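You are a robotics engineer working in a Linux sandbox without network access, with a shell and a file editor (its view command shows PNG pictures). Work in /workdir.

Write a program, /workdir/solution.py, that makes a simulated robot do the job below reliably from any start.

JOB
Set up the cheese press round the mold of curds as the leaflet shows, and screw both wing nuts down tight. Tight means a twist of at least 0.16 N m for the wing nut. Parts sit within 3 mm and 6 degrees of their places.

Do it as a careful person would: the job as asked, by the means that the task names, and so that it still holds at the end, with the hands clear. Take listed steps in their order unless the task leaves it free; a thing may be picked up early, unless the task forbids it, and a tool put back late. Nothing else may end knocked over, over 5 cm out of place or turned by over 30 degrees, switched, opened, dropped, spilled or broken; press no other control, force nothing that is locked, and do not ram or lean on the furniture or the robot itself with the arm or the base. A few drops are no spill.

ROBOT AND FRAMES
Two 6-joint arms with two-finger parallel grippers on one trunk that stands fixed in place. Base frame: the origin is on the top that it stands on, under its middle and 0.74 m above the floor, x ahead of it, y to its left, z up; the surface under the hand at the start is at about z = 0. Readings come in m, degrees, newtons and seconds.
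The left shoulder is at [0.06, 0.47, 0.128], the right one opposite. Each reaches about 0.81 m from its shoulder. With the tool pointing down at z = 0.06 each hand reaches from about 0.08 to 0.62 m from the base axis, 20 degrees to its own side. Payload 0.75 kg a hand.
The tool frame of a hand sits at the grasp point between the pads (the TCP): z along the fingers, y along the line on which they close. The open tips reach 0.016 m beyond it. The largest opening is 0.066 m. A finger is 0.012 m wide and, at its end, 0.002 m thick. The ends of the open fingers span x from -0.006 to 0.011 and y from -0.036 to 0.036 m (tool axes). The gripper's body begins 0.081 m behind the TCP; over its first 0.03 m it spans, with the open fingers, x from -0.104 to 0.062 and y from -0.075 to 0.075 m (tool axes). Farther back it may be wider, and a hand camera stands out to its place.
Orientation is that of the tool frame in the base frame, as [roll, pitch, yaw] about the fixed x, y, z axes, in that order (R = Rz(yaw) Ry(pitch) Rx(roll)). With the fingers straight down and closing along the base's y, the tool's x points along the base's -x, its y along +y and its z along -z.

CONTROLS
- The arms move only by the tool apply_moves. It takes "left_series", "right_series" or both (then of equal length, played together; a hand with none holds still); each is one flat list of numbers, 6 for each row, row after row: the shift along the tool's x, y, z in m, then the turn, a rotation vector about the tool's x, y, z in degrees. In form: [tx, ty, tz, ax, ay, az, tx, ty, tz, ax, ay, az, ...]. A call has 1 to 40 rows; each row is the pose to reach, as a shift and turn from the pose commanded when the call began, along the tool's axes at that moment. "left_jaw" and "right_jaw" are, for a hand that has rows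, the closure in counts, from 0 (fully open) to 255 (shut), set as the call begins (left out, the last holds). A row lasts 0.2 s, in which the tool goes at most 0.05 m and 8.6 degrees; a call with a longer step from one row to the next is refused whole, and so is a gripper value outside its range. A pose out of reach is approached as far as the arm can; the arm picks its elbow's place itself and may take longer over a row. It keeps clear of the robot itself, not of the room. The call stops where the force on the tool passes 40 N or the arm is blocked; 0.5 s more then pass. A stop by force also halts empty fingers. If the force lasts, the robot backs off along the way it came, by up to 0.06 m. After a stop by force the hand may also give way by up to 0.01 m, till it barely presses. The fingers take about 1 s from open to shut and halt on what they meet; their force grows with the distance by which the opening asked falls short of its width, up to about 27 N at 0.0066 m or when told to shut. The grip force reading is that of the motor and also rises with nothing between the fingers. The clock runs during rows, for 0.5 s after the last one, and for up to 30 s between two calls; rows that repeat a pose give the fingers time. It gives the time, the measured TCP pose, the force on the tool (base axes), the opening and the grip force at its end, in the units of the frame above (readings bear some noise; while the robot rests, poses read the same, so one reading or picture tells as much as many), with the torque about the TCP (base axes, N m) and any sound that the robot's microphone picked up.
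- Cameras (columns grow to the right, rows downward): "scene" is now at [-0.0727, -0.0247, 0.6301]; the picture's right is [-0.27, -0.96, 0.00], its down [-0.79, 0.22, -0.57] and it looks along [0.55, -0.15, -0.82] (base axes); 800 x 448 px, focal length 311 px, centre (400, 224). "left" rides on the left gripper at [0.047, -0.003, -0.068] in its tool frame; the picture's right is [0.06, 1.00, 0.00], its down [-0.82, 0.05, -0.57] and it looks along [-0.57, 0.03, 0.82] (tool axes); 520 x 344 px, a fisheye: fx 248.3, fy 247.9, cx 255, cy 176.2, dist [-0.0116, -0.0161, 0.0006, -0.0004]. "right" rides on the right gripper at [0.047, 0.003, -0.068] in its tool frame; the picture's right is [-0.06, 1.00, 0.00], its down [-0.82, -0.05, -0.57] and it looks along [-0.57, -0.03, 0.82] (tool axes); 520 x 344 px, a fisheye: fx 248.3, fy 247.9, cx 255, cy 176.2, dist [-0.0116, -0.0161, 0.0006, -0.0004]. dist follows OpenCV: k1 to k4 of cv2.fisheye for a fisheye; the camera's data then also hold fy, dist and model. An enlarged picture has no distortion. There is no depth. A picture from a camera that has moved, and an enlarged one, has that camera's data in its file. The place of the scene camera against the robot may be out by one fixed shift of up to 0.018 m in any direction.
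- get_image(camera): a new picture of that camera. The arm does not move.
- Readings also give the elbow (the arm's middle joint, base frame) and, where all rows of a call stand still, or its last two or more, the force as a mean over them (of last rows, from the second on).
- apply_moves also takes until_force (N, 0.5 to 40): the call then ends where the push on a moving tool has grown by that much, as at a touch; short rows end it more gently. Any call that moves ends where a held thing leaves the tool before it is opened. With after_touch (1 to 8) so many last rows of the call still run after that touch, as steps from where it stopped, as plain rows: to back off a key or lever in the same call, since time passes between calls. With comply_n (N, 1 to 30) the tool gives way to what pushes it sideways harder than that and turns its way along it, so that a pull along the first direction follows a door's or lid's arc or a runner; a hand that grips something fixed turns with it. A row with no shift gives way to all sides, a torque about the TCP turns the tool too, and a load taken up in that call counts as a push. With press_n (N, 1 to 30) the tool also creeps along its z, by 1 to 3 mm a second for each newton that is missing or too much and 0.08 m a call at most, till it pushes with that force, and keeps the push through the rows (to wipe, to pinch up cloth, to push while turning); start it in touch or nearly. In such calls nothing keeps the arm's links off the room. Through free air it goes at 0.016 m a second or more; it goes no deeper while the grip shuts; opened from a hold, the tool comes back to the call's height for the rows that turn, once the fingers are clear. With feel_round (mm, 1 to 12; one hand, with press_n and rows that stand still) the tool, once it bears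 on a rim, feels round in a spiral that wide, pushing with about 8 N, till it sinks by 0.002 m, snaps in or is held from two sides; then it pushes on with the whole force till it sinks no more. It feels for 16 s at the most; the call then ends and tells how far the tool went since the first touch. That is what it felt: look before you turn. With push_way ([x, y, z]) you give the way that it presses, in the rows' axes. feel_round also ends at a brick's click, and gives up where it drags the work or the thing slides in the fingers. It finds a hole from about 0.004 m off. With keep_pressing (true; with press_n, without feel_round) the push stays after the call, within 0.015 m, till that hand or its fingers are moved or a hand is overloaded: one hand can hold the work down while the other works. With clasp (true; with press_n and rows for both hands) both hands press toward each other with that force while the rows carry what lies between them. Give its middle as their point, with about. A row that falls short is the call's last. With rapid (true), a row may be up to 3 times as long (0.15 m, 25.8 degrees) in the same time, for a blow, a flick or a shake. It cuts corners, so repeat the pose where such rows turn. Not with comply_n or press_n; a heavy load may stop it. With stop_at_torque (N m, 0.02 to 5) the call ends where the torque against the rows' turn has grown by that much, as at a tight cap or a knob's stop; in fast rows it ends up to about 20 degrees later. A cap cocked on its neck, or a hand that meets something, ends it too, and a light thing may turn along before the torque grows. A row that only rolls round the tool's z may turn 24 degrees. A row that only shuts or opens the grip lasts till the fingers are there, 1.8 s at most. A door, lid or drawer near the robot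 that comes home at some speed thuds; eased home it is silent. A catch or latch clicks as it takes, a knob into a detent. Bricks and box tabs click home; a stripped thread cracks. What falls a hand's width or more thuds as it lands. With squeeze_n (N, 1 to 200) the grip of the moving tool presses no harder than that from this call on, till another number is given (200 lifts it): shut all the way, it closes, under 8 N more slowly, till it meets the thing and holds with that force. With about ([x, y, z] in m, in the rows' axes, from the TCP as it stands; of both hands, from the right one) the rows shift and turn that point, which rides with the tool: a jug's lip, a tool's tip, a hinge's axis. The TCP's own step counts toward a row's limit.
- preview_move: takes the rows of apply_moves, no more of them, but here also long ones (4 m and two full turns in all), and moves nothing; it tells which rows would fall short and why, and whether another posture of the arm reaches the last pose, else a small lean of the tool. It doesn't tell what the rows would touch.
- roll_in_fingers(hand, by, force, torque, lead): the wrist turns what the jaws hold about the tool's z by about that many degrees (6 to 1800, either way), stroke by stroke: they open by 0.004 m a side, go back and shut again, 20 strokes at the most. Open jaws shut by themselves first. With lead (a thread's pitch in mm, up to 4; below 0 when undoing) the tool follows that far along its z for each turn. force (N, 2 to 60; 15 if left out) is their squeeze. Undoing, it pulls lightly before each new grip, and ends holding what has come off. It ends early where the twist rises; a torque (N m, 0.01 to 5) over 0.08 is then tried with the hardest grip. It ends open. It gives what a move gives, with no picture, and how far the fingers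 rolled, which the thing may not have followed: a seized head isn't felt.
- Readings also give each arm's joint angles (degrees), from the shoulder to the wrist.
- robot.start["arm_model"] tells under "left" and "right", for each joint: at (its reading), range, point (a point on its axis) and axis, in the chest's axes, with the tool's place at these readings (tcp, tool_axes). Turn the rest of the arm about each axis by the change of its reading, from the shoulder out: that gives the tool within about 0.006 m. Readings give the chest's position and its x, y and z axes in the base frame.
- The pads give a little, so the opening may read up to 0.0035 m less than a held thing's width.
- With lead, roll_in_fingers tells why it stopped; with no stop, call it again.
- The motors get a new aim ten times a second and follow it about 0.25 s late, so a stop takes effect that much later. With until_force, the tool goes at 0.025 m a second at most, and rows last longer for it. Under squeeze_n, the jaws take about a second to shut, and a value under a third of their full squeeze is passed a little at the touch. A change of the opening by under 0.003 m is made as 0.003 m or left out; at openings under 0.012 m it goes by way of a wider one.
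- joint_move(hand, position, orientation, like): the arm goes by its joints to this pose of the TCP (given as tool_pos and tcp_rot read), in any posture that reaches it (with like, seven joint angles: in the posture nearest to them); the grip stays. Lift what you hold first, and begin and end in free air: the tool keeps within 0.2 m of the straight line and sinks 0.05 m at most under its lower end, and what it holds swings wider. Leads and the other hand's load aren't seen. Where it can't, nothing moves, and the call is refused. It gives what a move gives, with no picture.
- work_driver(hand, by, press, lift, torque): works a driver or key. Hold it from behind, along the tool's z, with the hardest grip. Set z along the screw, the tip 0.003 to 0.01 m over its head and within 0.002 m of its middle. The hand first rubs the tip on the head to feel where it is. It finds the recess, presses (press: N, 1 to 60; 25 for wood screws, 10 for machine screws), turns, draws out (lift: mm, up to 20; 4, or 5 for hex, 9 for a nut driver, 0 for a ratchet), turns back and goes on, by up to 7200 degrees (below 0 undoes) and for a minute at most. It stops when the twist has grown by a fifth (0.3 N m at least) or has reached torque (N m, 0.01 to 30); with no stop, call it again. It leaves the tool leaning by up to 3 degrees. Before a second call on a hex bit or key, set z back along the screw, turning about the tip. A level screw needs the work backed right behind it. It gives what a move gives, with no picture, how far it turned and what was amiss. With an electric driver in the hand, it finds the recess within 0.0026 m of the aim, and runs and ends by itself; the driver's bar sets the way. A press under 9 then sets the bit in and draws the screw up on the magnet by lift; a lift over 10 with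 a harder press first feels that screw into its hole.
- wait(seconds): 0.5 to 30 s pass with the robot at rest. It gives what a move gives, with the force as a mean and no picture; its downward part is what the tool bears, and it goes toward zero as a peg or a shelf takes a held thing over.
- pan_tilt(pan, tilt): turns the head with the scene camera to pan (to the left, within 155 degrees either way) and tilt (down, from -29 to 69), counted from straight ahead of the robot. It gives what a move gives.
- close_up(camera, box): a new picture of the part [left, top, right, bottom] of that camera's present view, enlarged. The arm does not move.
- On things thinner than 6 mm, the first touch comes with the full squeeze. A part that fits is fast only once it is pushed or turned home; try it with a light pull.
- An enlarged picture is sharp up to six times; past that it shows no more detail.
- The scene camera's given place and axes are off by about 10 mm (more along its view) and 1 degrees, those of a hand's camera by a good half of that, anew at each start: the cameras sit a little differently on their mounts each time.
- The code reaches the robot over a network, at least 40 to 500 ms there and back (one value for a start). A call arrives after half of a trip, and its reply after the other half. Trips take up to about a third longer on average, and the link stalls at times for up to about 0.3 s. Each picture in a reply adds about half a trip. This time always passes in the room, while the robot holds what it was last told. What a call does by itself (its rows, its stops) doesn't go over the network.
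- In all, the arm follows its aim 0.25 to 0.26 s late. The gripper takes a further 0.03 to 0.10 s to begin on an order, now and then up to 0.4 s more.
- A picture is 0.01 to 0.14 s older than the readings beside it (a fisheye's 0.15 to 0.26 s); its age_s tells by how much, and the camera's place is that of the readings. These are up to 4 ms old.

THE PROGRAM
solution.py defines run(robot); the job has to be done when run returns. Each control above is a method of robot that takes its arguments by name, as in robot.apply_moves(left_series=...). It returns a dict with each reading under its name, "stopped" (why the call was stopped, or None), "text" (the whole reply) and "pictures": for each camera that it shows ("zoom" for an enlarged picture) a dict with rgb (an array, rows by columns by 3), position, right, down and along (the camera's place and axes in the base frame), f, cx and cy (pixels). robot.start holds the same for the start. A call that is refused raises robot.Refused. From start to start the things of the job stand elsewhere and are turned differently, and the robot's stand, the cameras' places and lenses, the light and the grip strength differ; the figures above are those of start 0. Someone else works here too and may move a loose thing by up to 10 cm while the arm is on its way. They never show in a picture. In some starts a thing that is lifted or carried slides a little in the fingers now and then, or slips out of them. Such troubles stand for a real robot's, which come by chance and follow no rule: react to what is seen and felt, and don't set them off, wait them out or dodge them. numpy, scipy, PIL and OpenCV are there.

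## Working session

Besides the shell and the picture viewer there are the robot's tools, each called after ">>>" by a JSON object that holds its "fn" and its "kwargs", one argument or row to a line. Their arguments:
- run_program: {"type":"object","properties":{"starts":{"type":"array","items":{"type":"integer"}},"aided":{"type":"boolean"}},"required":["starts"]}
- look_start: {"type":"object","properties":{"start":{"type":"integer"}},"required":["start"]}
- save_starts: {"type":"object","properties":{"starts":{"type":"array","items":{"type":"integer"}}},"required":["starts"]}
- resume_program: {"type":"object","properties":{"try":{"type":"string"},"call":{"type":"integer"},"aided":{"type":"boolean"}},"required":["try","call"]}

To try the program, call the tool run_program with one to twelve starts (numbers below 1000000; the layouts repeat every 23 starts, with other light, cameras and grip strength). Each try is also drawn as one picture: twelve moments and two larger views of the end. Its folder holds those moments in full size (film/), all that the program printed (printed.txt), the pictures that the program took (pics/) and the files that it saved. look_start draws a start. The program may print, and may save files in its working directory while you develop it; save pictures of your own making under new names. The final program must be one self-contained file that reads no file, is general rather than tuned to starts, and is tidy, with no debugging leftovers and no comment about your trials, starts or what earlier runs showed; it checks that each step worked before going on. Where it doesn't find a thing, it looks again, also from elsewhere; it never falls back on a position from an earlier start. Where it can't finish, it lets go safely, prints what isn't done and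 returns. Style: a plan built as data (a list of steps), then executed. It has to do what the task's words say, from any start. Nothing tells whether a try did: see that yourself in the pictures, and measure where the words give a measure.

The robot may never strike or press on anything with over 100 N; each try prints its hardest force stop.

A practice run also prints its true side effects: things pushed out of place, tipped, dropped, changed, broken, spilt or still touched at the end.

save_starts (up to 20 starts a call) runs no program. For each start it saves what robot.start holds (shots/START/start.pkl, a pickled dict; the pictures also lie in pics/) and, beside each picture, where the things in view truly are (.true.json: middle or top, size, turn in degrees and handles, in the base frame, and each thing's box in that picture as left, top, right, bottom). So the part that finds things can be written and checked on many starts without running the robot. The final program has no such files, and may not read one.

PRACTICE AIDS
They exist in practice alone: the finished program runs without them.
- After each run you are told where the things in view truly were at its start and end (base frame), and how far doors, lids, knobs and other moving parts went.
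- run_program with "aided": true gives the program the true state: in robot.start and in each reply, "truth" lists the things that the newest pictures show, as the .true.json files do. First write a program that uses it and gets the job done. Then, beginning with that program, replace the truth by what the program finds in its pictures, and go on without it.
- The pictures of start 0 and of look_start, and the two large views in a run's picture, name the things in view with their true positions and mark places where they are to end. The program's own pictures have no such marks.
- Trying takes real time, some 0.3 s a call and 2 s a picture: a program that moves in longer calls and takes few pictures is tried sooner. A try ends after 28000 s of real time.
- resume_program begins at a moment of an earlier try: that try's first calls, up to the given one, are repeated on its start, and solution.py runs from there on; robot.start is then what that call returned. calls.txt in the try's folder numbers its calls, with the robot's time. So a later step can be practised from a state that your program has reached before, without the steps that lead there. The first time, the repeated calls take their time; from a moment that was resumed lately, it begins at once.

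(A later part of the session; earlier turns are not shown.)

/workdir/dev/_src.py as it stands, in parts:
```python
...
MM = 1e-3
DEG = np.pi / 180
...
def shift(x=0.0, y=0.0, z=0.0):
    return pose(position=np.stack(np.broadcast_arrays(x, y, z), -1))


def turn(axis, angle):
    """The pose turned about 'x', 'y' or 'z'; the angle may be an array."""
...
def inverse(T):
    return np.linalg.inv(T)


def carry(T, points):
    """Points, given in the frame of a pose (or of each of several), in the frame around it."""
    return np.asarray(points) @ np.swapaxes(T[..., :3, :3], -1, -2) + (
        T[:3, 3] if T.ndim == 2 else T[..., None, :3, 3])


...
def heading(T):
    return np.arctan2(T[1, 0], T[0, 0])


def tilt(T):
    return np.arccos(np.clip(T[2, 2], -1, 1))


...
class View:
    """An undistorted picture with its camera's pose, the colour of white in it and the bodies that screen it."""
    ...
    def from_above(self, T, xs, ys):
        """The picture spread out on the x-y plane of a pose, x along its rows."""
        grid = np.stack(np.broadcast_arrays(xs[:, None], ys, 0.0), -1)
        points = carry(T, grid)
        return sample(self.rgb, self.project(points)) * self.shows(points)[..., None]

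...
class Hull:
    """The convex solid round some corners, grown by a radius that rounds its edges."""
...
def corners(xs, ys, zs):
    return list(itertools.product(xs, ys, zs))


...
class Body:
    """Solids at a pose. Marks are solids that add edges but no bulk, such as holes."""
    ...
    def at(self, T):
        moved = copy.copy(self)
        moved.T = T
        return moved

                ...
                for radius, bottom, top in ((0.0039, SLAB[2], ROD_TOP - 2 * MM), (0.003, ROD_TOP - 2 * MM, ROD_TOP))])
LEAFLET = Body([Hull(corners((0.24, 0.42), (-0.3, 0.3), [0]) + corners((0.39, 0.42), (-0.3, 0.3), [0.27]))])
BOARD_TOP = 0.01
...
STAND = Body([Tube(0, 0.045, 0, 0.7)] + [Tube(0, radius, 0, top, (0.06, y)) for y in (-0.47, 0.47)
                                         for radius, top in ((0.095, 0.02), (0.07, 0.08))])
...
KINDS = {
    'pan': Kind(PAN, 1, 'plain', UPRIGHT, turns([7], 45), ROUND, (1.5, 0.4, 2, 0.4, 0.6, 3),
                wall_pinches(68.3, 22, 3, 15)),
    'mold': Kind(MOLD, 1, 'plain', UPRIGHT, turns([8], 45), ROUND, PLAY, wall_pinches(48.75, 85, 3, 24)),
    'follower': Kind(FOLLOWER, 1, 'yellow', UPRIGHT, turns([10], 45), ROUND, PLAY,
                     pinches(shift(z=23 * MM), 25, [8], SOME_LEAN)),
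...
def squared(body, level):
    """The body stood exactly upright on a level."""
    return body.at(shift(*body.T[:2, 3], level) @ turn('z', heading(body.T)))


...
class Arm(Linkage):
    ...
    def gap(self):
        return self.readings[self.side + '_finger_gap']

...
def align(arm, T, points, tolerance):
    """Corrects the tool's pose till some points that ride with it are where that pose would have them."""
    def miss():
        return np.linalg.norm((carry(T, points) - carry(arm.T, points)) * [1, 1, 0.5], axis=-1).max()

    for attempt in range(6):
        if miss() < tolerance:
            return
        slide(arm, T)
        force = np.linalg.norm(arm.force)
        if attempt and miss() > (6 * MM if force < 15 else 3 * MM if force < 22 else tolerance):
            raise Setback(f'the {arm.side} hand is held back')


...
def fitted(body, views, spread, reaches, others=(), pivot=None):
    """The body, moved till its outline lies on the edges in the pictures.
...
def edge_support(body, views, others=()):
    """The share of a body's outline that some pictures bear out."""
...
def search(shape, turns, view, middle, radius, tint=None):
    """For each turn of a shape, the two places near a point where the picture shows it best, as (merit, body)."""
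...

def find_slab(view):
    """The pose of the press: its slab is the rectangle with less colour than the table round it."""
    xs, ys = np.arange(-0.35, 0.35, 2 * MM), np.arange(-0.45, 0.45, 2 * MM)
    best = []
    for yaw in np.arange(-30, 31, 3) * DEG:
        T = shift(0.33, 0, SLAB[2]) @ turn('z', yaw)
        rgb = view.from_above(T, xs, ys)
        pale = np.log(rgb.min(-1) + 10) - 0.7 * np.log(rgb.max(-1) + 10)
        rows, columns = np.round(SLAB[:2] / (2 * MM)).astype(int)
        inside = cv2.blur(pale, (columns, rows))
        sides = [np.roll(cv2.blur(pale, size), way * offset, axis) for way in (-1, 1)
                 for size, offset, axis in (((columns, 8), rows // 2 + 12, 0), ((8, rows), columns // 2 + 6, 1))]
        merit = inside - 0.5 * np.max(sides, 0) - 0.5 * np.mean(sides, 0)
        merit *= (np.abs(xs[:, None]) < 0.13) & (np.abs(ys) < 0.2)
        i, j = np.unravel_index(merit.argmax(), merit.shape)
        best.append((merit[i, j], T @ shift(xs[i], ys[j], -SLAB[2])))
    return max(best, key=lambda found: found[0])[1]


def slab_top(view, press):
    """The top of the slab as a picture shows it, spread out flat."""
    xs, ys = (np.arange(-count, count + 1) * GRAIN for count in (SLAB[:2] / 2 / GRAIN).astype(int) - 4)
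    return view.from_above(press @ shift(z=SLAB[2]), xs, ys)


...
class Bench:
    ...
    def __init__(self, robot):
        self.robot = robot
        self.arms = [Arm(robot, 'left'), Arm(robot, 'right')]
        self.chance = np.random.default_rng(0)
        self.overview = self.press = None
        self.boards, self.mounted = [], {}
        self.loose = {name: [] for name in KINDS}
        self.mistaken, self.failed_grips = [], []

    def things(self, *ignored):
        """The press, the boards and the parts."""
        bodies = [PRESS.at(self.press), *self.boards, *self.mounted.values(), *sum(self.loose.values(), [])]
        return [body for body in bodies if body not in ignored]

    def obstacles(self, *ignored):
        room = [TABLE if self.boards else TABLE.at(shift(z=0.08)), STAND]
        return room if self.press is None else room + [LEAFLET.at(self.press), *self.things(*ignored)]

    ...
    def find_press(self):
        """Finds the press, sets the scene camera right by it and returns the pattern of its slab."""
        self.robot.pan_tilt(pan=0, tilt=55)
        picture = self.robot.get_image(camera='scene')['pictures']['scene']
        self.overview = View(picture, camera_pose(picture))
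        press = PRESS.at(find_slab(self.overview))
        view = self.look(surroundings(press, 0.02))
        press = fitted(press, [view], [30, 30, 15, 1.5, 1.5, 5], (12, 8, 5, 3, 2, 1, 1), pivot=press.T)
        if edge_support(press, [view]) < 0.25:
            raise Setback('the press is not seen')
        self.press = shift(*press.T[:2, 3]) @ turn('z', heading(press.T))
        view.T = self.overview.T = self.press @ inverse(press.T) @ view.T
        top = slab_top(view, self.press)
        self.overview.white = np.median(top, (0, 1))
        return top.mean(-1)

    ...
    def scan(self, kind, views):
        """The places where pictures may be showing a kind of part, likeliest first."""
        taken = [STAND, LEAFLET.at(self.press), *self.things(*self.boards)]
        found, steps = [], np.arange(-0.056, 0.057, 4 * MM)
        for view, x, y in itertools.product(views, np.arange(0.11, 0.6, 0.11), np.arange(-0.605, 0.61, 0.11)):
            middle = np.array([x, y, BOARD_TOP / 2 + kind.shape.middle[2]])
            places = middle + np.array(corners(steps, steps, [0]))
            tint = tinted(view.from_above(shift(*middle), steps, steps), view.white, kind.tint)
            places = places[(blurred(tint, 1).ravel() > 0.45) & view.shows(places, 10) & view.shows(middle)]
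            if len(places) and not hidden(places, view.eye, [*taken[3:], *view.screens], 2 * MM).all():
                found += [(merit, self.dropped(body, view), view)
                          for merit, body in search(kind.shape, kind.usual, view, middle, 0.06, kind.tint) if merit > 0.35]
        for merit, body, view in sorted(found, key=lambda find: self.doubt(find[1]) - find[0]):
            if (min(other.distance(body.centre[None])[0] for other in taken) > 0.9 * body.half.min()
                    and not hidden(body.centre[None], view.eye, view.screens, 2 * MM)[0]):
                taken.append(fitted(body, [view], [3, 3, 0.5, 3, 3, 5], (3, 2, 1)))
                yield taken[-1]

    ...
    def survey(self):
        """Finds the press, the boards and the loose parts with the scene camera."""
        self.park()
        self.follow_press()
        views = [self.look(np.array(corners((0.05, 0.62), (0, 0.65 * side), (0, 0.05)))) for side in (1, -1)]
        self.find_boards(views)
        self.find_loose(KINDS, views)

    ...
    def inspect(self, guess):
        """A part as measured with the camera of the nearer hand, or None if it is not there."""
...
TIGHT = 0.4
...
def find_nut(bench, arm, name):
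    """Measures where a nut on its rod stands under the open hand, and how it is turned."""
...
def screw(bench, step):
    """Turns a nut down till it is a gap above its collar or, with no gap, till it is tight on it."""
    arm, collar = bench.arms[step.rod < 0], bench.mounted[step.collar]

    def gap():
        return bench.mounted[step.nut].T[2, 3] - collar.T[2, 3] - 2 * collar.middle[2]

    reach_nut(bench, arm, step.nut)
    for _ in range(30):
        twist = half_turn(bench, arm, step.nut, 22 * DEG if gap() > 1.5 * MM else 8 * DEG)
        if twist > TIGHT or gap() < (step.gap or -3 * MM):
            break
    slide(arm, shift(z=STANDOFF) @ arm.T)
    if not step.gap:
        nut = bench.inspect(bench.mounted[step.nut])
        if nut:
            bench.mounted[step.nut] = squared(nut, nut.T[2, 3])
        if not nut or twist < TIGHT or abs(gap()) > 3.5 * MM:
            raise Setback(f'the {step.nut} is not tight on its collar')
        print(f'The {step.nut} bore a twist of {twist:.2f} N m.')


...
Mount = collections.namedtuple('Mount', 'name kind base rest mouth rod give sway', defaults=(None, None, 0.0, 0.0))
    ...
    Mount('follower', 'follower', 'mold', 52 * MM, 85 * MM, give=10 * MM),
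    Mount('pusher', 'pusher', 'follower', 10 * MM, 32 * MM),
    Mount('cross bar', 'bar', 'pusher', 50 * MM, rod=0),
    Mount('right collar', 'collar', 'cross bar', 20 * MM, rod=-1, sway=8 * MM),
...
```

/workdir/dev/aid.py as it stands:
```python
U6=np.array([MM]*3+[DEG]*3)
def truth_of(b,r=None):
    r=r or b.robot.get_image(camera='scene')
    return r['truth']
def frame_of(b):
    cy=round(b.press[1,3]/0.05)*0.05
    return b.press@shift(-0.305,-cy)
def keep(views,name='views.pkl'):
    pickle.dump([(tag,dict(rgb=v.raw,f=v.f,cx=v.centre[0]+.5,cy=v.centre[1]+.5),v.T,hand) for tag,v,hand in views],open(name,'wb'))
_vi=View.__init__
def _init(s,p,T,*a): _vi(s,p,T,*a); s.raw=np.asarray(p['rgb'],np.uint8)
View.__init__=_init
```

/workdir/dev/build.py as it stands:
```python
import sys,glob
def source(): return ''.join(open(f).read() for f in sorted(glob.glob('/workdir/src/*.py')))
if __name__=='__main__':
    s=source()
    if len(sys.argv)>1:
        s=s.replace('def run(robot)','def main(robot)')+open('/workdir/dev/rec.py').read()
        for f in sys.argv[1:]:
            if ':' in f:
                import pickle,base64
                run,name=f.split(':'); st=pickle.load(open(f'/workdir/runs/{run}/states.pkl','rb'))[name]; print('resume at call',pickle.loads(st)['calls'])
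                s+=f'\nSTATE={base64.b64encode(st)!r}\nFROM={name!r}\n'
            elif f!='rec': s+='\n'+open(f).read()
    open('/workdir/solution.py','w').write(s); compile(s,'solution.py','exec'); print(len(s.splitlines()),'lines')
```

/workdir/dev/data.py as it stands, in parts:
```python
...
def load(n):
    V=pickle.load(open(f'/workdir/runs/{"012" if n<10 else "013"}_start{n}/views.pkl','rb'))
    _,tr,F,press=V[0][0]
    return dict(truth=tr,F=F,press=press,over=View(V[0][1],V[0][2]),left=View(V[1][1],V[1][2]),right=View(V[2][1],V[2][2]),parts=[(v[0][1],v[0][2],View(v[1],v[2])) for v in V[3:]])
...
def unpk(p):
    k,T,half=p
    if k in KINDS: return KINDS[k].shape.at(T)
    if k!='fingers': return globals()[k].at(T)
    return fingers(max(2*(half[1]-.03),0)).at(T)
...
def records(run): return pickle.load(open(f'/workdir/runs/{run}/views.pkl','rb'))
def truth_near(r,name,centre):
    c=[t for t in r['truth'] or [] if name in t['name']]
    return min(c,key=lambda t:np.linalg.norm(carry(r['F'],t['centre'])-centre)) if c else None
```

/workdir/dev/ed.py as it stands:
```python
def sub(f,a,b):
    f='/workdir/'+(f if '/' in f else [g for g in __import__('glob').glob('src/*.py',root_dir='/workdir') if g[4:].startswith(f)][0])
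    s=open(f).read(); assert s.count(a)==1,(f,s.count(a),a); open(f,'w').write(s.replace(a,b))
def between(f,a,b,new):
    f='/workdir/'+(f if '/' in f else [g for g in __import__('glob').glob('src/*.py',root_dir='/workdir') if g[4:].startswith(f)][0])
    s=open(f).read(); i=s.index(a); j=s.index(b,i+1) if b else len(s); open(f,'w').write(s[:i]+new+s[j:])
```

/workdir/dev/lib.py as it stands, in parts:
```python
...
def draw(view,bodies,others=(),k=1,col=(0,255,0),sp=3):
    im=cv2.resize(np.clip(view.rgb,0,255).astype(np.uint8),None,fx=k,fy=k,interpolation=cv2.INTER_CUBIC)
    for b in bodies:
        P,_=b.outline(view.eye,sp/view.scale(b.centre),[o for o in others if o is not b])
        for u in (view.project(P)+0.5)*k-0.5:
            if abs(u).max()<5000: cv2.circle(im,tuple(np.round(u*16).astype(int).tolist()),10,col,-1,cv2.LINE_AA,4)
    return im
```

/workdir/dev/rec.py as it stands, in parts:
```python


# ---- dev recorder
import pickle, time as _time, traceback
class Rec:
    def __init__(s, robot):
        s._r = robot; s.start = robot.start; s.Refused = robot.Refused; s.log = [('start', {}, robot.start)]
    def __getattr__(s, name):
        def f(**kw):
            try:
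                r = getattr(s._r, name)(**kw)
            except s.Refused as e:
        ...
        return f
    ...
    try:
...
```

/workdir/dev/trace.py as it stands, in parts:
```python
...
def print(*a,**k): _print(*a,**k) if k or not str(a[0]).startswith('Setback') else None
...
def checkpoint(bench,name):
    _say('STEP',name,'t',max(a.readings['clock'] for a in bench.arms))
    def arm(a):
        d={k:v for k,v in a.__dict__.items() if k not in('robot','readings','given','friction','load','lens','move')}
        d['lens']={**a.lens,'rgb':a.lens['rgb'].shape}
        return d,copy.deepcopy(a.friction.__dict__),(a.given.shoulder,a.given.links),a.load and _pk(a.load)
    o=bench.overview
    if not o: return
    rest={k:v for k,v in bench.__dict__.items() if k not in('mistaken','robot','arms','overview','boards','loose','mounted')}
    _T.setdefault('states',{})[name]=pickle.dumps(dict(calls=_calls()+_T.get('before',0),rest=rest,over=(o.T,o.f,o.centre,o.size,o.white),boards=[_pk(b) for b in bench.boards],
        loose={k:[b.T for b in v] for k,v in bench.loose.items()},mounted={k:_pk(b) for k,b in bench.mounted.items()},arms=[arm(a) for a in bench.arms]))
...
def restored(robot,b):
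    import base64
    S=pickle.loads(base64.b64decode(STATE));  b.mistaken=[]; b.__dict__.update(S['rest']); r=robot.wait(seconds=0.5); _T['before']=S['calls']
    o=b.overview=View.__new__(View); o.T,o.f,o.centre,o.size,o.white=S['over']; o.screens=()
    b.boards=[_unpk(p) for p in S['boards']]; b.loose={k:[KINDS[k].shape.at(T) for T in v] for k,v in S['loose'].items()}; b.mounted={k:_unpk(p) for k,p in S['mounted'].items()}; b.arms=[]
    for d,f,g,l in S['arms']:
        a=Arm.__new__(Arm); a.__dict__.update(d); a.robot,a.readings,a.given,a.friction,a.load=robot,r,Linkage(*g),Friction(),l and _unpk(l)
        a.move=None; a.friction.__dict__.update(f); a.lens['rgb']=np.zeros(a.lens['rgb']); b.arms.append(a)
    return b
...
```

```bash
cd /workdir/dev; cp -r ../src /tmp/src_bak7; cat > /tmp/e.py <<'E'
from ed import *
sub('c_things',"LEAFLET = Body([Hull(corners((0.24, 0.42), (-0.3, 0.3), [0]) + corners((0.39, 0.42), (-0.3, 0.3), [0.27]))])",
"LEAFLET = Body([Hull(corners((0, 0.193), (-0.21, 0.21), [0]) + corners((0.153, 0.193), (-0.21, 0.21), [0.265]))])")
sub('g_','''def find_slab(view):
    """The pose of the press: its slab is the rectangle with less colour than the table round it."""''','''def paleness(rgb):
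    return np.log(rgb.min(-1) + 10) - 0.7 * np.log(rgb.max(-1) + 10)


def find_leaflet(view, press):
    """The leaflet, which leans behind the press and has less colour than the table beside it."""
    foot, ys = press @ shift(0.24), np.arange(-0.4, 0.4, 2 * MM)
    sheet = view.from_above(foot @ turn('y', -60 * DEG), np.arange(0.01, 0.08, 2 * MM), ys)
    rims = np.concatenate([-np.ones(12), np.ones(12), np.zeros(186), np.ones(12), -np.ones(12)])
    merit = np.convolve(np.percentile(paleness(sheet), 70, axis=0), rims, 'valid')
    T = foot @ shift(y=ys[merit.argmax() + len(rims) // 2])
    return fitted(LEAFLET.at(T), [view], [8, 5, 0.01, 0.01, 0.01, 2], (10, 6, 4, 3), pivot=T)


def find_slab(view):
    """The pose of the press: its slab is the rectangle with less colour than the table round it."""''')
sub('g_','''        rgb = view.from_above(T, xs, ys)
        pale = np.log(rgb.min(-1) + 10) - 0.7 * np.log(rgb.max(-1) + 10)
''','''        pale = paleness(view.from_above(T, xs, ys))
''')
E
python3 /tmp/e.py 2>&1 || PYTHONPATH=. python3 /tmp/e.py
cat > t60.py <<'E'
from data import *
ims=[]
for n in range(20):
    d=load(n); v=d['over']; L=find_leaflet(v,d['press'])
    j=json.load(open(f'/workdir/shots/{n}/pics/000_scene.true.json'))
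    tr=[t['centre']+[t['yaw']] for t in j['things'] if 'leaf' in t['name']]
    print(n,carry(inverse(d['F']),L.centre)/MM,round(heading(inverse(d['F'])@L.T)/DEG,1),f'{edge_support(L,[v]):.2f}',tr)
    ims.append(draw(v,[L],k=1,sp=6)[0:220,220:600,::-1])
cv2.imwrite('/tmp/ov.png',np.vstack([np.hstack(ims[i:i+5]) for i in (0,5,10,15)]))
E
python3 t60.py
```

```text
Traceback (most recent call last):
  File "/tmp/e.py", line 1, in <module>
    from ed import *
ModuleNotFoundError: No module named 'ed'
0 [640.93 -50.11 132.5 ] 0.1 0.71 []
1 [639.57  12.58 132.5 ] -0.7 0.52 []
2 [647.37  50.34 132.5 ] 0.8 0.47 [[0.645, 0.05, 0.133, -90.0]]
3 [647.76  50.44 132.5 ] 1.1 0.46 [[0.645, 0.05, 0.133, -90.0]]
4 [649.18   1.29 132.5 ] 0.2 0.52 [[0.645, 0.0, 0.133, -90.0]]
5 [635.23  20.95 132.5 ] -1.2 0.61 []
6 [640.59 -50.18 132.5 ] 0.2 0.60 []
7 [647.35  55.99 132.5 ] 0.8 0.49 [[0.644, 0.055, 0.133, -90.0]]
8 [649.38 -48.96 132.5 ] 0.3 0.53 []
9 [640.52 -50.11 132.5 ] 0.2 0.60 []
10 [649.35   1.36 132.5 ] 0.2 0.53 [[0.645, 0.0, 0.133, -90.0]]
11 [641.63  -0.14 132.5 ] -0.1 0.64 []
12 [640.97  26.69 132.5 ] 0.5 0.49 []
13 [649.35 -48.77 132.5 ] 0.0 0.55 []
14 [640.3 -51.4 132.5] 0.1 0.57 []
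15 [645.64   0.39 132.5 ] -0.1 0.63 []
16 [640.91 -50.29 132.5 ] 0.2 0.67 []
17 [640.31  83.31 132.5 ] -0.3 0.59 [[0.638, 0.083, 0.133, -91.0]]
18 [633.98 -57.14 132.5 ] 0.1 0.53 []
19 [631.02  78.97 132.5 ] -0.1 0.60 []
```

View /tmp/ov.png

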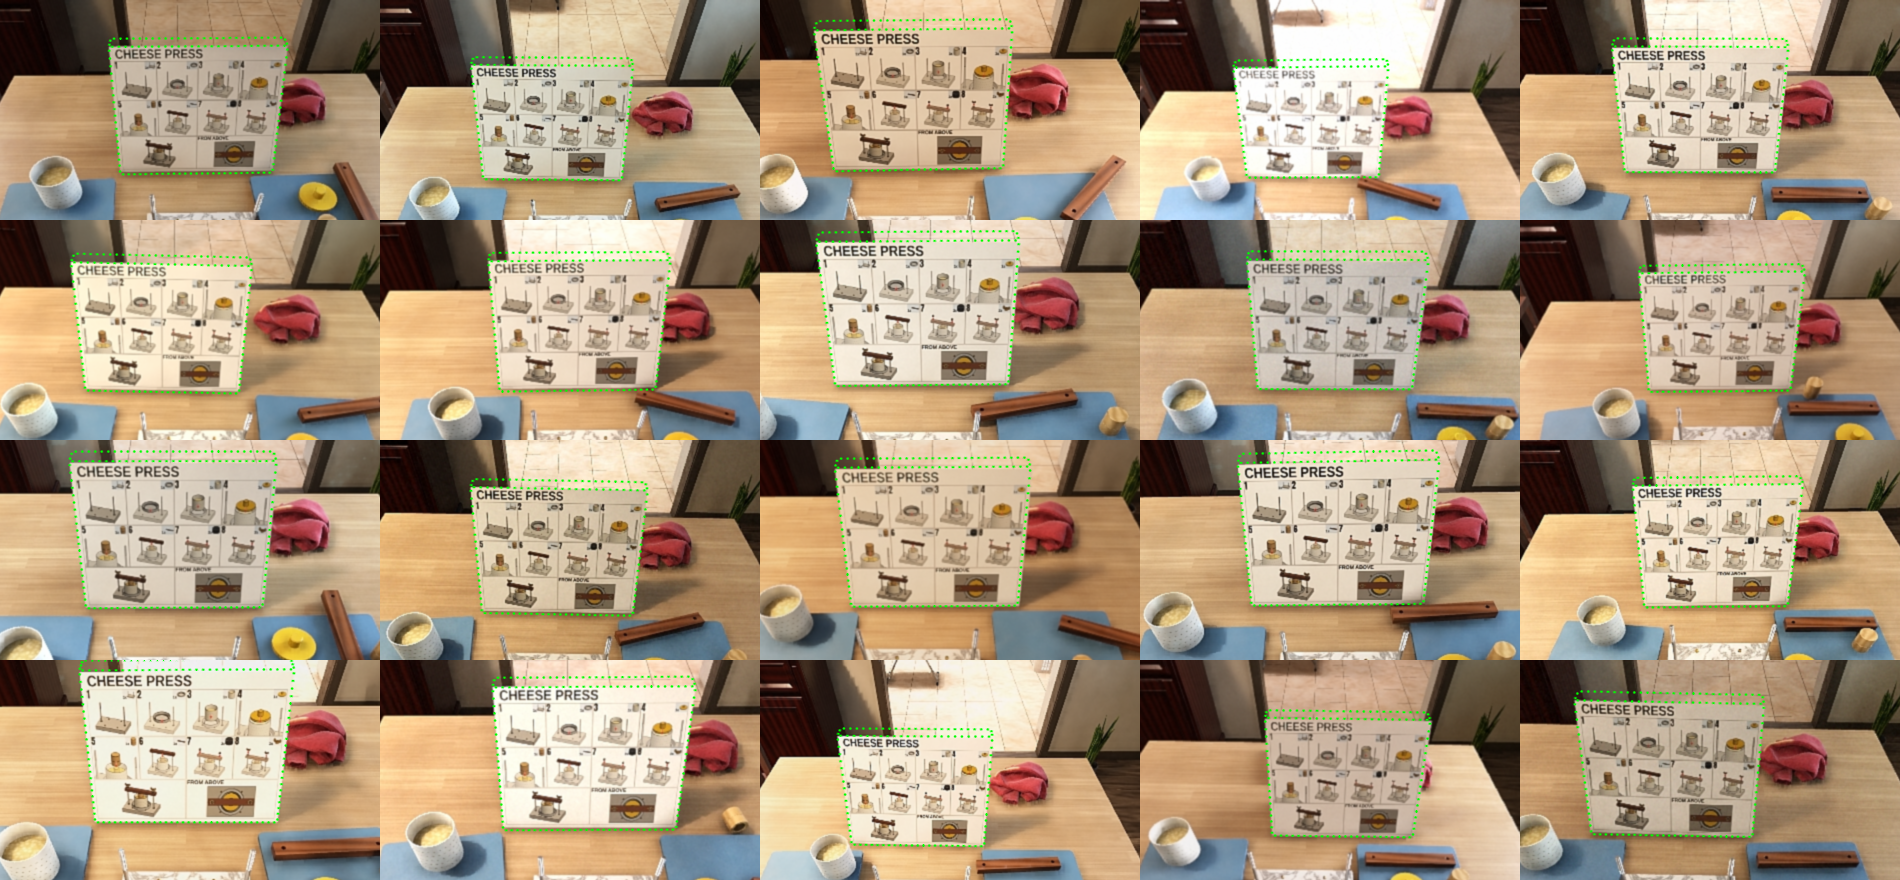

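```bash
cd /workdir/dev; cat > /tmp/e.py <<'E'
from ed import *
sub('c_things',"corners((0.153, 0.193), (-0.21, 0.21), [0.265])","corners([0.153], (-0.21, 0.21), [0.265])")
sub('h_',"self.overview = self.press = None","self.overview = self.press = self.leaflet = None")
sub('h_',"room + [LEAFLET.at(self.press), *self.things(*ignored)]","room + [self.leaflet, *self.things(*ignored)]")
sub('h_',"taken = [STAND, LEAFLET.at(self.press), *self.things(*self.boards)]","taken = [STAND, self.leaflet, *self.things(*self.boards)]")
sub('h_',"np.arange(0.11, 0.6, 0.11)","np.arange(0.11, 0.7, 0.11)")
sub('h_',"corners((0.05, 0.62), (0, 0.65 * side)","corners((0.05, 0.72), (0, 0.65 * side)")
sub('h_','''        top = slab_top(view, self.press)
''','''        self.leaflet = find_leaflet(self.overview, self.press)
        top = slab_top(view, self.press)
''')
sub('h_','"""Finds the press, sets the scene camera right by it and returns the pattern of its slab."""','"""Finds the press and the leaflet, sets the scene camera right and returns the pattern of the slab."""')
sub('k_',"Mount('pusher', 'pusher', 'follower', 10 * MM, 32 * MM),","Mount('pusher', 'pusher', 'follower', 10 * MM, 32 * MM, give=4 * MM),")
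sub('k_',"Mount('cross bar', 'bar', 'pusher', 50 * MM, rod=0),","Mount('cross bar', 'bar', 'pusher', 50 * MM, rod=0, give=2 * MM),")
sub('k_','''        nut = bench.inspect(bench.mounted[step.nut])
        if nut:
            bench.mounted[step.nut] = squared(nut, nut.T[2, 3])
        if not nut or twist < TIGHT or abs(gap()) > 3.5 * MM:
''','''        find_nut(bench, arm, step.nut)
        nut = bench.inspect(bench.mounted[step.nut])
        if nut and tilt(nut.T) < 10 * DEG:
            bench.mounted[step.nut] = squared(nut, nut.T[2, 3])
        if twist < TIGHT or abs(gap()) > 3.5 * MM:
''')
sub('dev/trace.py',"if k not in('mistaken','robot','arms','overview','boards','loose','mounted')}","if k not in('mistaken','robot','arms','overview','boards','loose','mounted','leaflet')}")
sub('dev/trace.py',"rest=rest,over=","rest=rest,leaflet=bench.leaflet.T,over=")
sub('dev/trace.py',"    o=b.overview=View.__new__(View);","    b.leaflet=LEAFLET.at(S.get('leaflet',b.press@shift(0.24)))\n    o=b.overview=View.__new__(View);")
E
PYTHONPATH=. python3 /tmp/e.py; python3 t60.py | awk '{print $1,$2,$3,$4,$5,$6,$7,$8,$9,$10}'
grep -hE "seen (follower|pusher|bar|collar|mold|pan)" ../runs/03[345]_*/trace.txt | awk '{print}' | python3 -c "
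import sys,re,numpy as np,collections
D=collections.defaultdict(list)
for l in sys.stdin:
    m=re.search(r'seen (\w+) ([\d.-]+) \[(.*?)\] tilt ([\d.]+).*err \[(.*?)\]',l)
    if not m: continue
    c=np.array(m[3].split(),float); e=np.array(m[5].split(),float)
    if abs(c[0]-305)<12 and c[2]>38 and float(m[2])>.55: D[m[1]].append(e)
for k,v in D.items():
    v=np.array(v); print(k,len(v),'mean',v.mean(0).round(1),'sd',v.std(0).round(1),'z pct',np.percentile(v[:,2],[0,5,50,95,100]).round(1))
"
```

```text
0 [640.9 -50.12 132.5 ] 0.1 0.89 []  
1 [639.27 12.54 132.5 ] -0.6 0.67 []  
2 [648.62 51.22 132.5 ] 0.3 0.59 [[0.645, 0.05, 0.133,
3 [647.88 50.55 132.5 ] 1.1 0.60 [[0.645, 0.05, 0.133,
4 [649.11 1.28 132.5 ] 0.2 0.67 [[0.645, 0.0, 0.133,
5 [635.72 20.92 132.5 ] -1.0 0.73 []  
6 [641.66 -50.16 132.5 ] 0.1 0.70 []  
7 [646.94 55.69 132.5 ] 1.0 0.65 [[0.644, 0.055, 0.133,
8 [649.39 -48.94 132.5 ] 0.3 0.68 []  
9 [640.62 -50.17 132.5 ] 0.3 0.76 []  
10 [649.37 1.38 132.5 ] 0.2 0.68 [[0.645, 0.0, 0.133,
11 [641.6 -0.13 132.5 ] -0.1 0.80 []  
12 [640.95 26.68 132.5 ] 0.5 0.65 []  
13 [649.35 -48.71 132.5 ] 0.0 0.70 []  
14 [642.87 -51.3 132.5 ] -0.5 0.70 []  
15 [645.64 0.39 132.5 ] -0.1 0.65 []  
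16 [642.19 -50.33 132.5 ] 0.2 0.75 []  
17 [640.16 83.32 132.5 ] -0.3 0.69 [[0.638, 0.083, 0.133,
18 [634.06 -57.02 132.5 ] 0.2 0.64 []  
19 [630.54 78.96 132.5 ] -0.1 0.70 []  
pan 24 mean [ 0. -0. -0.] sd [0.3 0.4 0.4] z pct [-1.  -0.7 -0.1  0.7  0.9]
mold 26 mean [-0.1 -0.3 -0.6] sd [0.3 0.4 0.8] z pct [-4.  -1.  -0.5 -0.1  0.9]
follower 25 mean [-0.1 -0.1  0.1] sd [0.4 0.4 0.9] z pct [-1.5 -0.9 -0.1  1.9  3.4]
pusher 50 mean [ 0.1 -0.3 -0.2] sd [0.4 0.5 0.5] z pct [-1.1 -0.9 -0.2  0.5  1.2]
bar 46 mean [ 0.  -0.2 -0.1] sd [0.4 0.4 0.4] z pct [-0.8 -0.5 -0.2  0.4  1.4]
collar 44 mean [ 0.1 -0.1 -0. ] sd [0.3 0.4 0.4] z pct [-0.7 -0.6  0.   0.7  0.9]
```

```bash
cd /workdir/dev; cat > t61.py <<'E'
from data import *
import os
bad=0;n=0;L=[]
for run in sorted(glob.glob('/workdir/runs/03[345]_*')):
    run=os.path.basename(run)
    try: R=records(run)
    except Exception as e: print(run,e); continue
    for r in R:
        if r['tag']!='seen': continue
        name=r['body'][0]; b=KINDS[name].shape.at(r['result'])
        t=truth_near(r,name,unpk(r['body']).centre)
        if not t: continue
        e=np.linalg.norm(carry(r['F'],t['centre'])-b.centre)/MM; g=np.linalg.norm(carry(r['F'],t['centre'])-unpk(r['body']).centre)/MM
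        tt=t['tilt']; bt=tilt(b.T)/DEG
        dt=min(abs(tt-bt),abs(180-tt-bt)) if name=='collar' else abs(tt-bt)
        n+=1
        if e>2.5 or dt>8:
            bad+=1; print(run,r['call'],name,f'err {e:.1f} guess {g:.1f} tilt {bt:.0f} true {tt}',np.round(t['centre'],3))
print(n,bad)
E
python3 t61.py
```

```text
033_start0 131 mold err 4.1 guess 1.2 tilt 1 true 0 [ 0.31 -0.05  0.08]
033_start11 258 bar err 332.2 guess 334.9 tilt 8 true 0 [ 0.48 -0.25  0.02]
033_start13 429 nut err 2.5 guess 11.2 tilt 4 true 0 [ 0.13 -0.09  0.01]
033_start16 485 nut err 213.8 guess 200.0 tilt 90 true 0 [ 0.3  -0.15  0.2 ]
033_start17 1078 nut err 2.7 guess 9.5 tilt 5 true 0 [ 0.14 -0.07  0.01]
033_start5 230 pusher err 90.9 guess 93.1 tilt 15 true 77 [ 0.32 -0.13  0.07]
034_start10 168 follower err 209.9 guess 205.7 tilt 8 true 11 [ 0.39 -0.17  0.02]
034_start12 200 pusher err 41.0 guess 55.8 tilt 21 true 0 [ 0.3  -0.23  0.04]
034_start12 301 bar err 3.1 guess 1.5 tilt 1 true 0 [ 0.43 -0.38  0.02]
034_start14 249 bar err 315.7 guess 326.5 tilt 3 true 0 [ 0.44 -0.31  0.02]
034_start19 472 nut err 307.6 guess 299.3 tilt 81 true 0 [ 0.3  -0.05  0.2 ]
034_start19 480 nut err 307.8 guess 294.9 tilt 102 true 0 [ 0.3  -0.05  0.2 ]
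034_start19 485 nut err 211.8 guess 200.0 tilt 85 true 0 [ 0.3  -0.05  0.2 ]
034_start7 174 follower err 2.5 guess 4.8 tilt 2 true 0 [0.31 0.05 0.1 ]
034_start7 310 collar err 58.0 guess 57.6 tilt 1 true 0 [ 0.3  -0.35  0.02]
034_start8 710 nut err 199.3 guess 200.0 tilt 144 true 0 [ 0.3  -0.15  0.2 ]
035_start29 213 follower err 3.4 guess 0.6 tilt 2 true 0 [ 0.3  -0.05  0.1 ]
035_start29 2896 nut err 9.8 guess 0.7 tilt 177 true 0 [0.3  0.05 0.2 ]
035_start32 190 pusher err 404.4 guess 388.4 tilt 23 true 90 [ 0.58 -0.3   0.02]
035_start32 199 pusher err 465.7 guess 440.1 tilt 83 true 90 [ 0.58 -0.3   0.02]
035_start32 204 pusher err 386.6 guess 388.5 tilt 17 true 90 [ 0.58 -0.3   0.02]
035_start32 228 pusher err 698.8 guess 734.9 tilt 94 true 90 [ 0.58 -0.3   0.02]
035_start32 236 pusher err 324.1 guess 339.3 tilt 9 true 90 [ 0.58 -0.3   0.02]
035_start32 259 pusher err 390.4 guess 402.9 tilt 89 true 90 [ 0.58 -0.3   0.02]
035_start32 269 pusher err 444.9 guess 441.8 tilt 92 true 90 [ 0.58 -0.3   0.02]
035_start32 277 pusher err 462.7 guess 465.4 tilt 88 true 90 [ 0.58 -0.3   0.02]
035_start32 281 pusher err 367.3 guess 388.5 tilt 16 true 90 [ 0.58 -0.3   0.02]
035_start32 304 pusher err 731.7 guess 734.2 tilt 14 true 90 [ 0.58 -0.3   0.02]
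035_start32 312 pusher err 459.4 guess 456.1 tilt 90 true 90 [ 0.58 -0.3   0.02]
035_start32 334 pusher err 413.2 guess 414.4 tilt 80 true 90 [ 0.58 -0.3   0.02]
035_start32 343 pusher err 341.8 guess 338.8 tilt 9 true 90 [ 0.58 -0.3   0.02]
035_start32 351 pusher err 459.0 guess 458.0 tilt 93 true 90 [ 0.58 -0.3   0.02]
035_start32 356 pusher err 372.0 guess 388.5 tilt 18 true 90 [ 0.58 -0.3   0.02]
035_start32 380 pusher err 457.1 guess 438.2 tilt 100 true 90 [ 0.58 -0.3   0.02]
035_start32 388 pusher err 334.7 guess 339.8 tilt 10 true 90 [ 0.58 -0.3   0.02]
035_start32 412 pusher err 829.3 guess 796.8 tilt 105 true 90 [ 0.58 -0.3   0.02]
035_start32 421 pusher err 456.9 guess 440.5 tilt 2 true 90 [ 0.58 -0.3   0.02]
035_start32 429 pusher err 642.9 guess 647.4 tilt 12 true 90 [ 0.58 -0.3   0.02]
035_start32 434 pusher err 379.2 guess 388.5 tilt 27 true 90 [ 0.58 -0.3   0.02]
035_start32 458 pusher err 434.5 guess 406.4 tilt 82 true 90 [ 0.58 -0.3   0.02]
035_start32 466 pusher err 448.5 guess 442.5 tilt 109 true 90 [ 0.58 -0.3   0.02]
035_start32 492 pusher err 802.1 guess 803.3 tilt 86 true 90 [ 0.58 -0.3   0.02]
035_start32 501 pusher err 443.5 guess 440.2 tilt 95 true 90 [ 0.58 -0.3   0.02]
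035_start32 509 pusher err 405.4 guess 422.9 tilt 16 true 90 [ 0.58 -0.3   0.02]
035_start32 513 pusher err 365.9 guess 388.5 tilt 20 true 90 [ 0.58 -0.3   0.02]
035_start32 536 pusher err 393.9 guess 389.1 tilt 95 true 90 [ 0.58 -0.3   0.02]
035_start32 544 pusher err 325.3 guess 340.2 tilt 19 true 90 [ 0.58 -0.3   0.02]
035_start32 572 pusher err 450.4 guess 458.3 tilt 17 true 90 [ 0.58 -0.3   0.02]
035_start32 580 pusher err 630.0 guess 647.1 tilt 19 true 90 [ 0.58 -0.3   0.02]
035_start32 586 pusher err 372.8 guess 388.5 tilt 24 true 90 [ 0.58 -0.3   0.02]
035_start32 613 pusher err 425.1 guess 422.7 tilt 89 true 90 [ 0.58 -0.3   0.02]
035_start32 636 pusher err 477.7 guess 469.2 tilt 90 true 90 [ 0.58 -0.3   0.02]
035_start32 645 pusher err 452.2 guess 458.3 tilt 88 true 90 [ 0.58 -0.3   0.02]
035_start32 653 pusher err 454.5 guess 458.2 tilt 90 true 90 [ 0.58 -0.3   0.02]
035_start32 658 pusher err 363.1 guess 388.5 tilt 81 true 90 [ 0.58 -0.3   0.02]
035_start32 681 pusher err 775.6 guess 766.0 tilt 66 true 90 [ 0.58 -0.3   0.02]
035_start32 689 pusher err 451.5 guess 449.3 tilt 93 true 90 [ 0.58 -0.3   0.02]
035_start32 713 pusher err 713.3 guess 714.0 tilt 88 true 90 [ 0.58 -0.3   0.02]
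035_start32 722 pusher err 443.5 guess 442.3 tilt 90 true 90 [ 0.58 -0.3   0.02]
035_start32 731 pusher err 338.8 guess 340.0 tilt 9 true 90 [ 0.58 -0.3   0.02]
035_start32 736 pusher err 359.4 guess 388.5 tilt 19 true 90 [ 0.58 -0.3   0.02]
035_start32 763 pusher err 446.8 guess 440.6 tilt 85 true 90 [ 0.58 -0.3   0.02]
035_start32 786 pusher err 413.1 guess 388.9 tilt 12 true 90 [ 0.58 -0.3   0.02]
035_start32 795 pusher err 328.6 guess 339.8 tilt 12 true 90 [ 0.58 -0.3   0.02]
035_start32 803 pusher err 442.3 guess 441.9 tilt 95 true 90 [ 0.58 -0.3   0.02]
035_start32 809 pusher err 357.5 guess 388.5 tilt 20 true 90 [ 0.58 -0.3   0.02]
035_start32 830 pusher err 332.7 guess 364.9 tilt 13 true 90 [ 0.58 -0.3   0.02]
035_start32 838 pusher err 463.6 guess 463.4 tilt 94 true 90 [ 0.58 -0.3   0.02]
035_start32 860 pusher err 777.2 guess 778.2 tilt 85 true 90 [ 0.58 -0.3   0.02]
035_start32 869 pusher err 446.1 guess 441.6 tilt 87 true 90 [ 0.58 -0.3   0.02]
035_start32 877 pusher err 409.3 guess 422.7 tilt 89 true 90 [ 0.58 -0.3   0.02]
035_start32 881 pusher err 374.7 guess 388.5 tilt 22 true 90 [ 0.58 -0.3   0.02]
035_start32 907 pusher err 652.4 guess 654.5 tilt 85 true 90 [ 0.58 -0.3   0.02]
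035_start32 915 pusher err 644.9 guess 649.0 tilt 95 true 90 [ 0.58 -0.3   0.02]
035_start32 941 pusher err 447.5 guess 441.1 tilt 96 true 90 [ 0.58 -0.3   0.02]
035_start32 949 pusher err 329.7 guess 339.2 tilt 20 true 90 [ 0.58 -0.3   0.02]
035_start32 955 pusher err 391.3 guess 388.5 tilt 11 true 90 [ 0.58 -0.3   0.02]
035_start32 980 pusher err 792.4 guess 821.7 tilt 17 true 90 [ 0.58 -0.3   0.02]
035_start32 988 pusher err 478.6 guess 449.2 tilt 87 true 90 [ 0.58 -0.3   0.02]
035_start32 1011 pusher err 402.5 guess 404.9 tilt 93 true 90 [ 0.58 -0.3   0.02]
035_start34 416 nut err 287.7 guess 305.8 tilt 92 true 0 [ 0.18 -0.3   0.01]
035_start39 505 nut err 243.8 guess 261.4 tilt 79 true 0 [ 0.3  -0.15  0.2 ]
035_start39 510 nut err 216.5 guess 200.0 tilt 75 true 0 [ 0.3  -0.15  0.2 ]
1023 83
```

```bash
cd /workdir/dev; awk -F'[][]' '$2>=560 && $2<=760' ../runs/035_start49/trace.txt | cut -c1-220; python3 t55.py 035_start49 598 616 | cut -c1-260; cat t55.py
```

```text
[562]  seen nut 0.80 [ 170.32 -394.81    8.19] tilt 90.8 roll -18 err [ 0.94  0.07 -0.81]
[562]  no move 0.0
[565]  move right cost 8.11 width 42 open 50 gripcost 4.60 lean 42 23 to [135.86 -84.14   3.92] 30 3.7 s G:scoop
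[605]  move right cost 3.55 width 13 open 23 gripcost 1.00 lean 22 40 to [ 388.27 -291.73   18.88] 90 6.7 s G:hub
[610] SETBACK the right arm was stopped: stopped in row 2 (right hand): the force on the tool passed its limit at 47 N (the readings are from after the stop); the commanded pose is now the measured one ['mount', 'take', 
[615] found 2 views 2 s {'nut': [[169, -394, 9]]}
[619]  seen nut 0.78 [ 169.3  -393.59    7.54] tilt 90.6 roll -19 err [-0.08  0.29 -1.46]
[619]  no move 0.0
[619]  no move 3.4
[660]  move right cost 4.71 width 13 open 23 gripcost 1.00 lean 21 40 to [ 311.7  -370.     18.88] 90 6.8 s G:hub
[664] SETBACK the right arm cannot reach there ['take', 'align', 'slide', 'send', 'command']
[669] found 2 views 2 s {'nut': [[169, -394, 9]]}
[673]  seen nut 0.74 [ 169.95 -393.12    7.99] tilt 87.6 roll -17 err [ 0.56  0.76 -1.01]
[673]  no move 0.0
[676]  move right cost 7.15 width 42 open 56 gripcost 4.00 lean 38 23 to [135.86 -84.14   3.92] 30 3.8 s G:scoop
[727]  move right cost 6.37 width 42 open 56 gripcost 4.00 lean 26 23 to [ 388.27 -291.73   18.88] 90 8.7 s G:scoop
[736]   held nut 0.77 [-0.8  0.4 -0.6 -1.7  4.4 -2.9] gap 40.9 err [0.66 0.54 0.37]
[739]   held nut 0.78 [ 1.7 -0.5 -2.5 -3.  -1.8 -1. ] gap 40.9 err [ 1.35 -0.25  2.45]
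[742]   lowered [ 388.4 -292.    23.1] -> [ 388.4 -291.8   21.5] left 2.6 [-5.5, -4.3, 14.1] err [2.03 0.35 2.47]
[749]  seen nut 0.80 [ 380.5  -301.27   18.92] tilt 91.8 roll -18 err [ 0.44  0.12 -0.08]
[749]  no move 0.0
[749]  move right cost 3.90 width 16 open 25 gripcost 1.00 lean 19 49 to [134.15 -80.     3.92] 30 3.2 s G:wing
[760]   held nut 0.82 [ 2.5 -0.8 -1.2 -1.8 -6.6  1.5] gap 14.6 err [ 0.84 -0.6  -0.38]
598 7 right hand would fall short: row 6 (row 6: the arm would meet the robot's body; short by 0.042 m and 1.0 degrees; another posture of the arm reaches the last pose)
599 10 right hand would fall short: row 9 (row 9: the arm would meet the robot's body; short by 0.024 m and 0.0 degrees; another posture of the arm reaches the last pose)
600 6 right hand would fall short: row 5 (row 5: the arm would meet the robot's body; short by 0.025 m and 0.0 degrees; another posture of the arm reaches the last pose)
601 10 right hand would fall short: row 9 (row 9: the arm would meet the robot's body; short by 0.022 m and 0.0 degrees; another posture of the arm reaches the last pose)
602 6 right hand would fall short: row 5 (row 5: the arm would meet the robot's body; short by 0.022 m and 0.0 degrees; another posture of the arm reaches the last pose)
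603 apply_moves 166
604 6 every row is in reach
605 6 every row is in reach
606 apply_moves 166
607 apply_moves None
608 close_up None
609 apply_moves None
610 apply_moves None
611 apply_moves None
612 apply_moves None
613 close_up None
614 close_up None
615 close_up None
from data import *
import sys,re
run,a,b=sys.argv[1],int(sys.argv[2]),int(sys.argv[3])
L=pickle.load(open(f'/workdir/runs/{run}/log.pkl','rb'))
for i in range(a,b):
    n,k,r=L[i]
    if n=='preview_move': print(i,len(k.get('right_series',k.get('left_series')))//6,r['text'][:330].replace('\n',' | '))
    else: print(i,n,k.get('right_jaw'))
```

```bash
cd /workdir/dev; cat > t62.py <<'E'
from data import *
import sys
run,a,b=sys.argv[1],int(sys.argv[2]),int(sys.argv[3])
L=pickle.load(open(f'/workdir/runs/{run}/log.pkl','rb'))
for i in range(a,b):
    n,k,r=L[i]
    if n=='apply_moves':
        h='right' if 'right_series' in k else 'left'; s=np.array(k[h+'_series']).reshape(-1,6)
        print(i,len(s),(s[-1]*[1e3,1e3,1e3,1,1,1]).round(1),k.get(h+'_jaw'),r[h+'_tool_pos'],r[h+'_tcp_rot'],r[h+'_ft_force'],r[h+'_joint angles'],r[h+'_finger_gap'], r['text'].split('\n')[0][:250] if 'reach' in r['text'] or r['stopped'] else '')
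    elif n=='preview_move': print(i,n,r['text'][:200])
    else: print(i,n)
E
python3 t62.py 035_start49 603 613; python3 t62.py 035_start49 657 667; ls ../runs/035_start49 | grep -E "_6(0[5-9]|1[0-9])_"
```

```text
603 3 [0. 0. 0. 0. 0. 0.] 166 [0.2168, -0.4173, 0.1199] [156.8, 37.2, -76.3] [1.0, -0.2, -0.4] [-8.0, -8.8, 0.0, 132.7, 21.8, 93.8, -125.7] 0.0226 
604 preview_move every row is in reach
605 preview_move every row is in reach
606 3 [0. 0. 0. 0. 0. 0.] 166 [0.2167, -0.4173, 0.1199] [156.8, 37.2, -76.3] [1.1, -0.9, -1.2] [-8.0, -8.8, 0.0, 132.7, 21.8, 93.8, -125.7] 0.0226 
607 10 [  6.5 -10.3  60.1  -7.7  20.6 -45.4] None [0.1967, -0.3907, 0.07] [-179.9, 25.4, -19.9] [4.8, 0.6, 0.3] [12.9, -14.0, 0.0, 141.6, 14.1, 74.5, -153.7] 0.0226 
608 close_up
609 6 [ 2.3  2.  42.9 -0.6 -0.9  0.5] None [0.1858, -0.3876, 0.0363] [-179.8, 25.4, -19.3] [1.3, -5.8, 35.7] [14.5, -10.1, 0.0, 146.4, 15.3, 65.8, -155.2] 0.0214 
610 2 [-1.   0.9  4.5 -0.2 -0.1  0.9] None [0.1855, -0.3871, 0.0366] [-179.5, 25.3, -19.2] [-2.0, -2.9, 11.5] [14.5, -10.3, 0.0, 146.5, 15.5, 65.7, -155.4] 0.022 clock: 1109.0
611 27 [ -27.4  -86.4 -238.5   -1.1   -0.8   -2.7] None [0.2862, -0.3348, 0.2616] [-179.8, 26.4, -16.6] [-4.2, -2.8, -2.8] [19.4, -5.7, 0.0, 94.1, 16.5, 112.4, -140.5] 0.0226 
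612 26 [ 28.  204.1 -57.2  36.1  -0.3 160.5] None [0.2788, -0.543, 0.2992] [175.0, -0.6, 178.8] [3.9, -0.6, 3.7] [-22.4, -21.3, 0.0, 98.0, 4.6, 105.7, -20.0] 0.0226 
657 3 [0. 0. 0. 0. 0. 0.] 182 [0.2378, -0.3517, 0.1112] [-151.9, 13.4, 101.5] [1.0, 0.8, 0.0] [34.1, -1.1, 0.0, 120.3, -0.4, 91.6, 116.0] 0.0186 
658 preview_move right hand would fall short: row 6 (row 6: the arm would meet the robot's body; short by 0.004 m and 0.0 degrees; another posture of the arm reaches the last pose)
659 3 [0. 0. 0. 0. 0. 0.] 166 [0.2378, -0.3516, 0.1111] [-151.9, 13.4, 101.5] [-1.0, -1.1, 1.2] [34.1, -1.1, 0.0, 120.3, -0.4, 91.6, 116.0] 0.0226 
660 preview_move every row is in reach
661 3 [0. 0. 0. 0. 0. 0.] 166 [0.2378, -0.3516, 0.1111] [-151.9, 13.4, 101.5] [-0.3, 0.3, 0.9] [34.0, -1.0, 0.0, 120.3, -0.4, 91.6, 116.0] 0.0226 
662 13 [-17.6 -22.6  65.9 -19.8  19.8 -65.9] None [0.1944, -0.3885, 0.0701] [179.3, -24.8, 160.1] [5.0, 1.4, -0.8] [13.5, -15.0, 0.0, 142.3, 14.5, 74.0, 26.9] 0.0226 
663 close_up
664 6 [-3.1 -3.9 43.7  1.2  0.6  0.7] None [0.1818, -0.3874, 0.0351] [179.9, -24.7, 159.3] [0.7, 0.2, 2.8] [14.8, -11.2, 0.0, 147.6, 15.7, 64.9, 26.1] 0.0226 clock: 1180.1
665 27 [  28.1   88.  -239.5    1.1    0.8   -2.7] None [0.2819, -0.3319, 0.2595] [-179.6, -26.2, 161.8] [-3.9, -1.1, -4.1] [20.1, -6.4, 0.0, 95.2, 16.8, 111.7, 41.5] 0.0226 
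666 9 [ -37.  -204.6  -61.5   -0.4  -25.   -17.3] None [0.2793, -0.5426, 0.2997] [175.3, -0.7, 179.0] [3.8, -1.0, 3.6] [-21.9, -21.2, 0.0, 97.8, 4.3, 105.7, -19.8] 0.0226 
v071_615_survey.jpg
v072_615_survey.jpg
v073_619_seen_nut.jpg
v074_619_seen_nut.jpg
```

```bash
cd /workdir/dev; cat > /tmp/e.py <<'E'
from ed import *
sub('e_',"if attempt and miss() > (6 * MM","if (attempt or force > 22) and miss() > (6 * MM")
E
PYTHONPATH=. python3 /tmp/e.py; cd ..; python3 dev/build.py dev/aid.py dev/trace.py
```

```text
2078 lines
```

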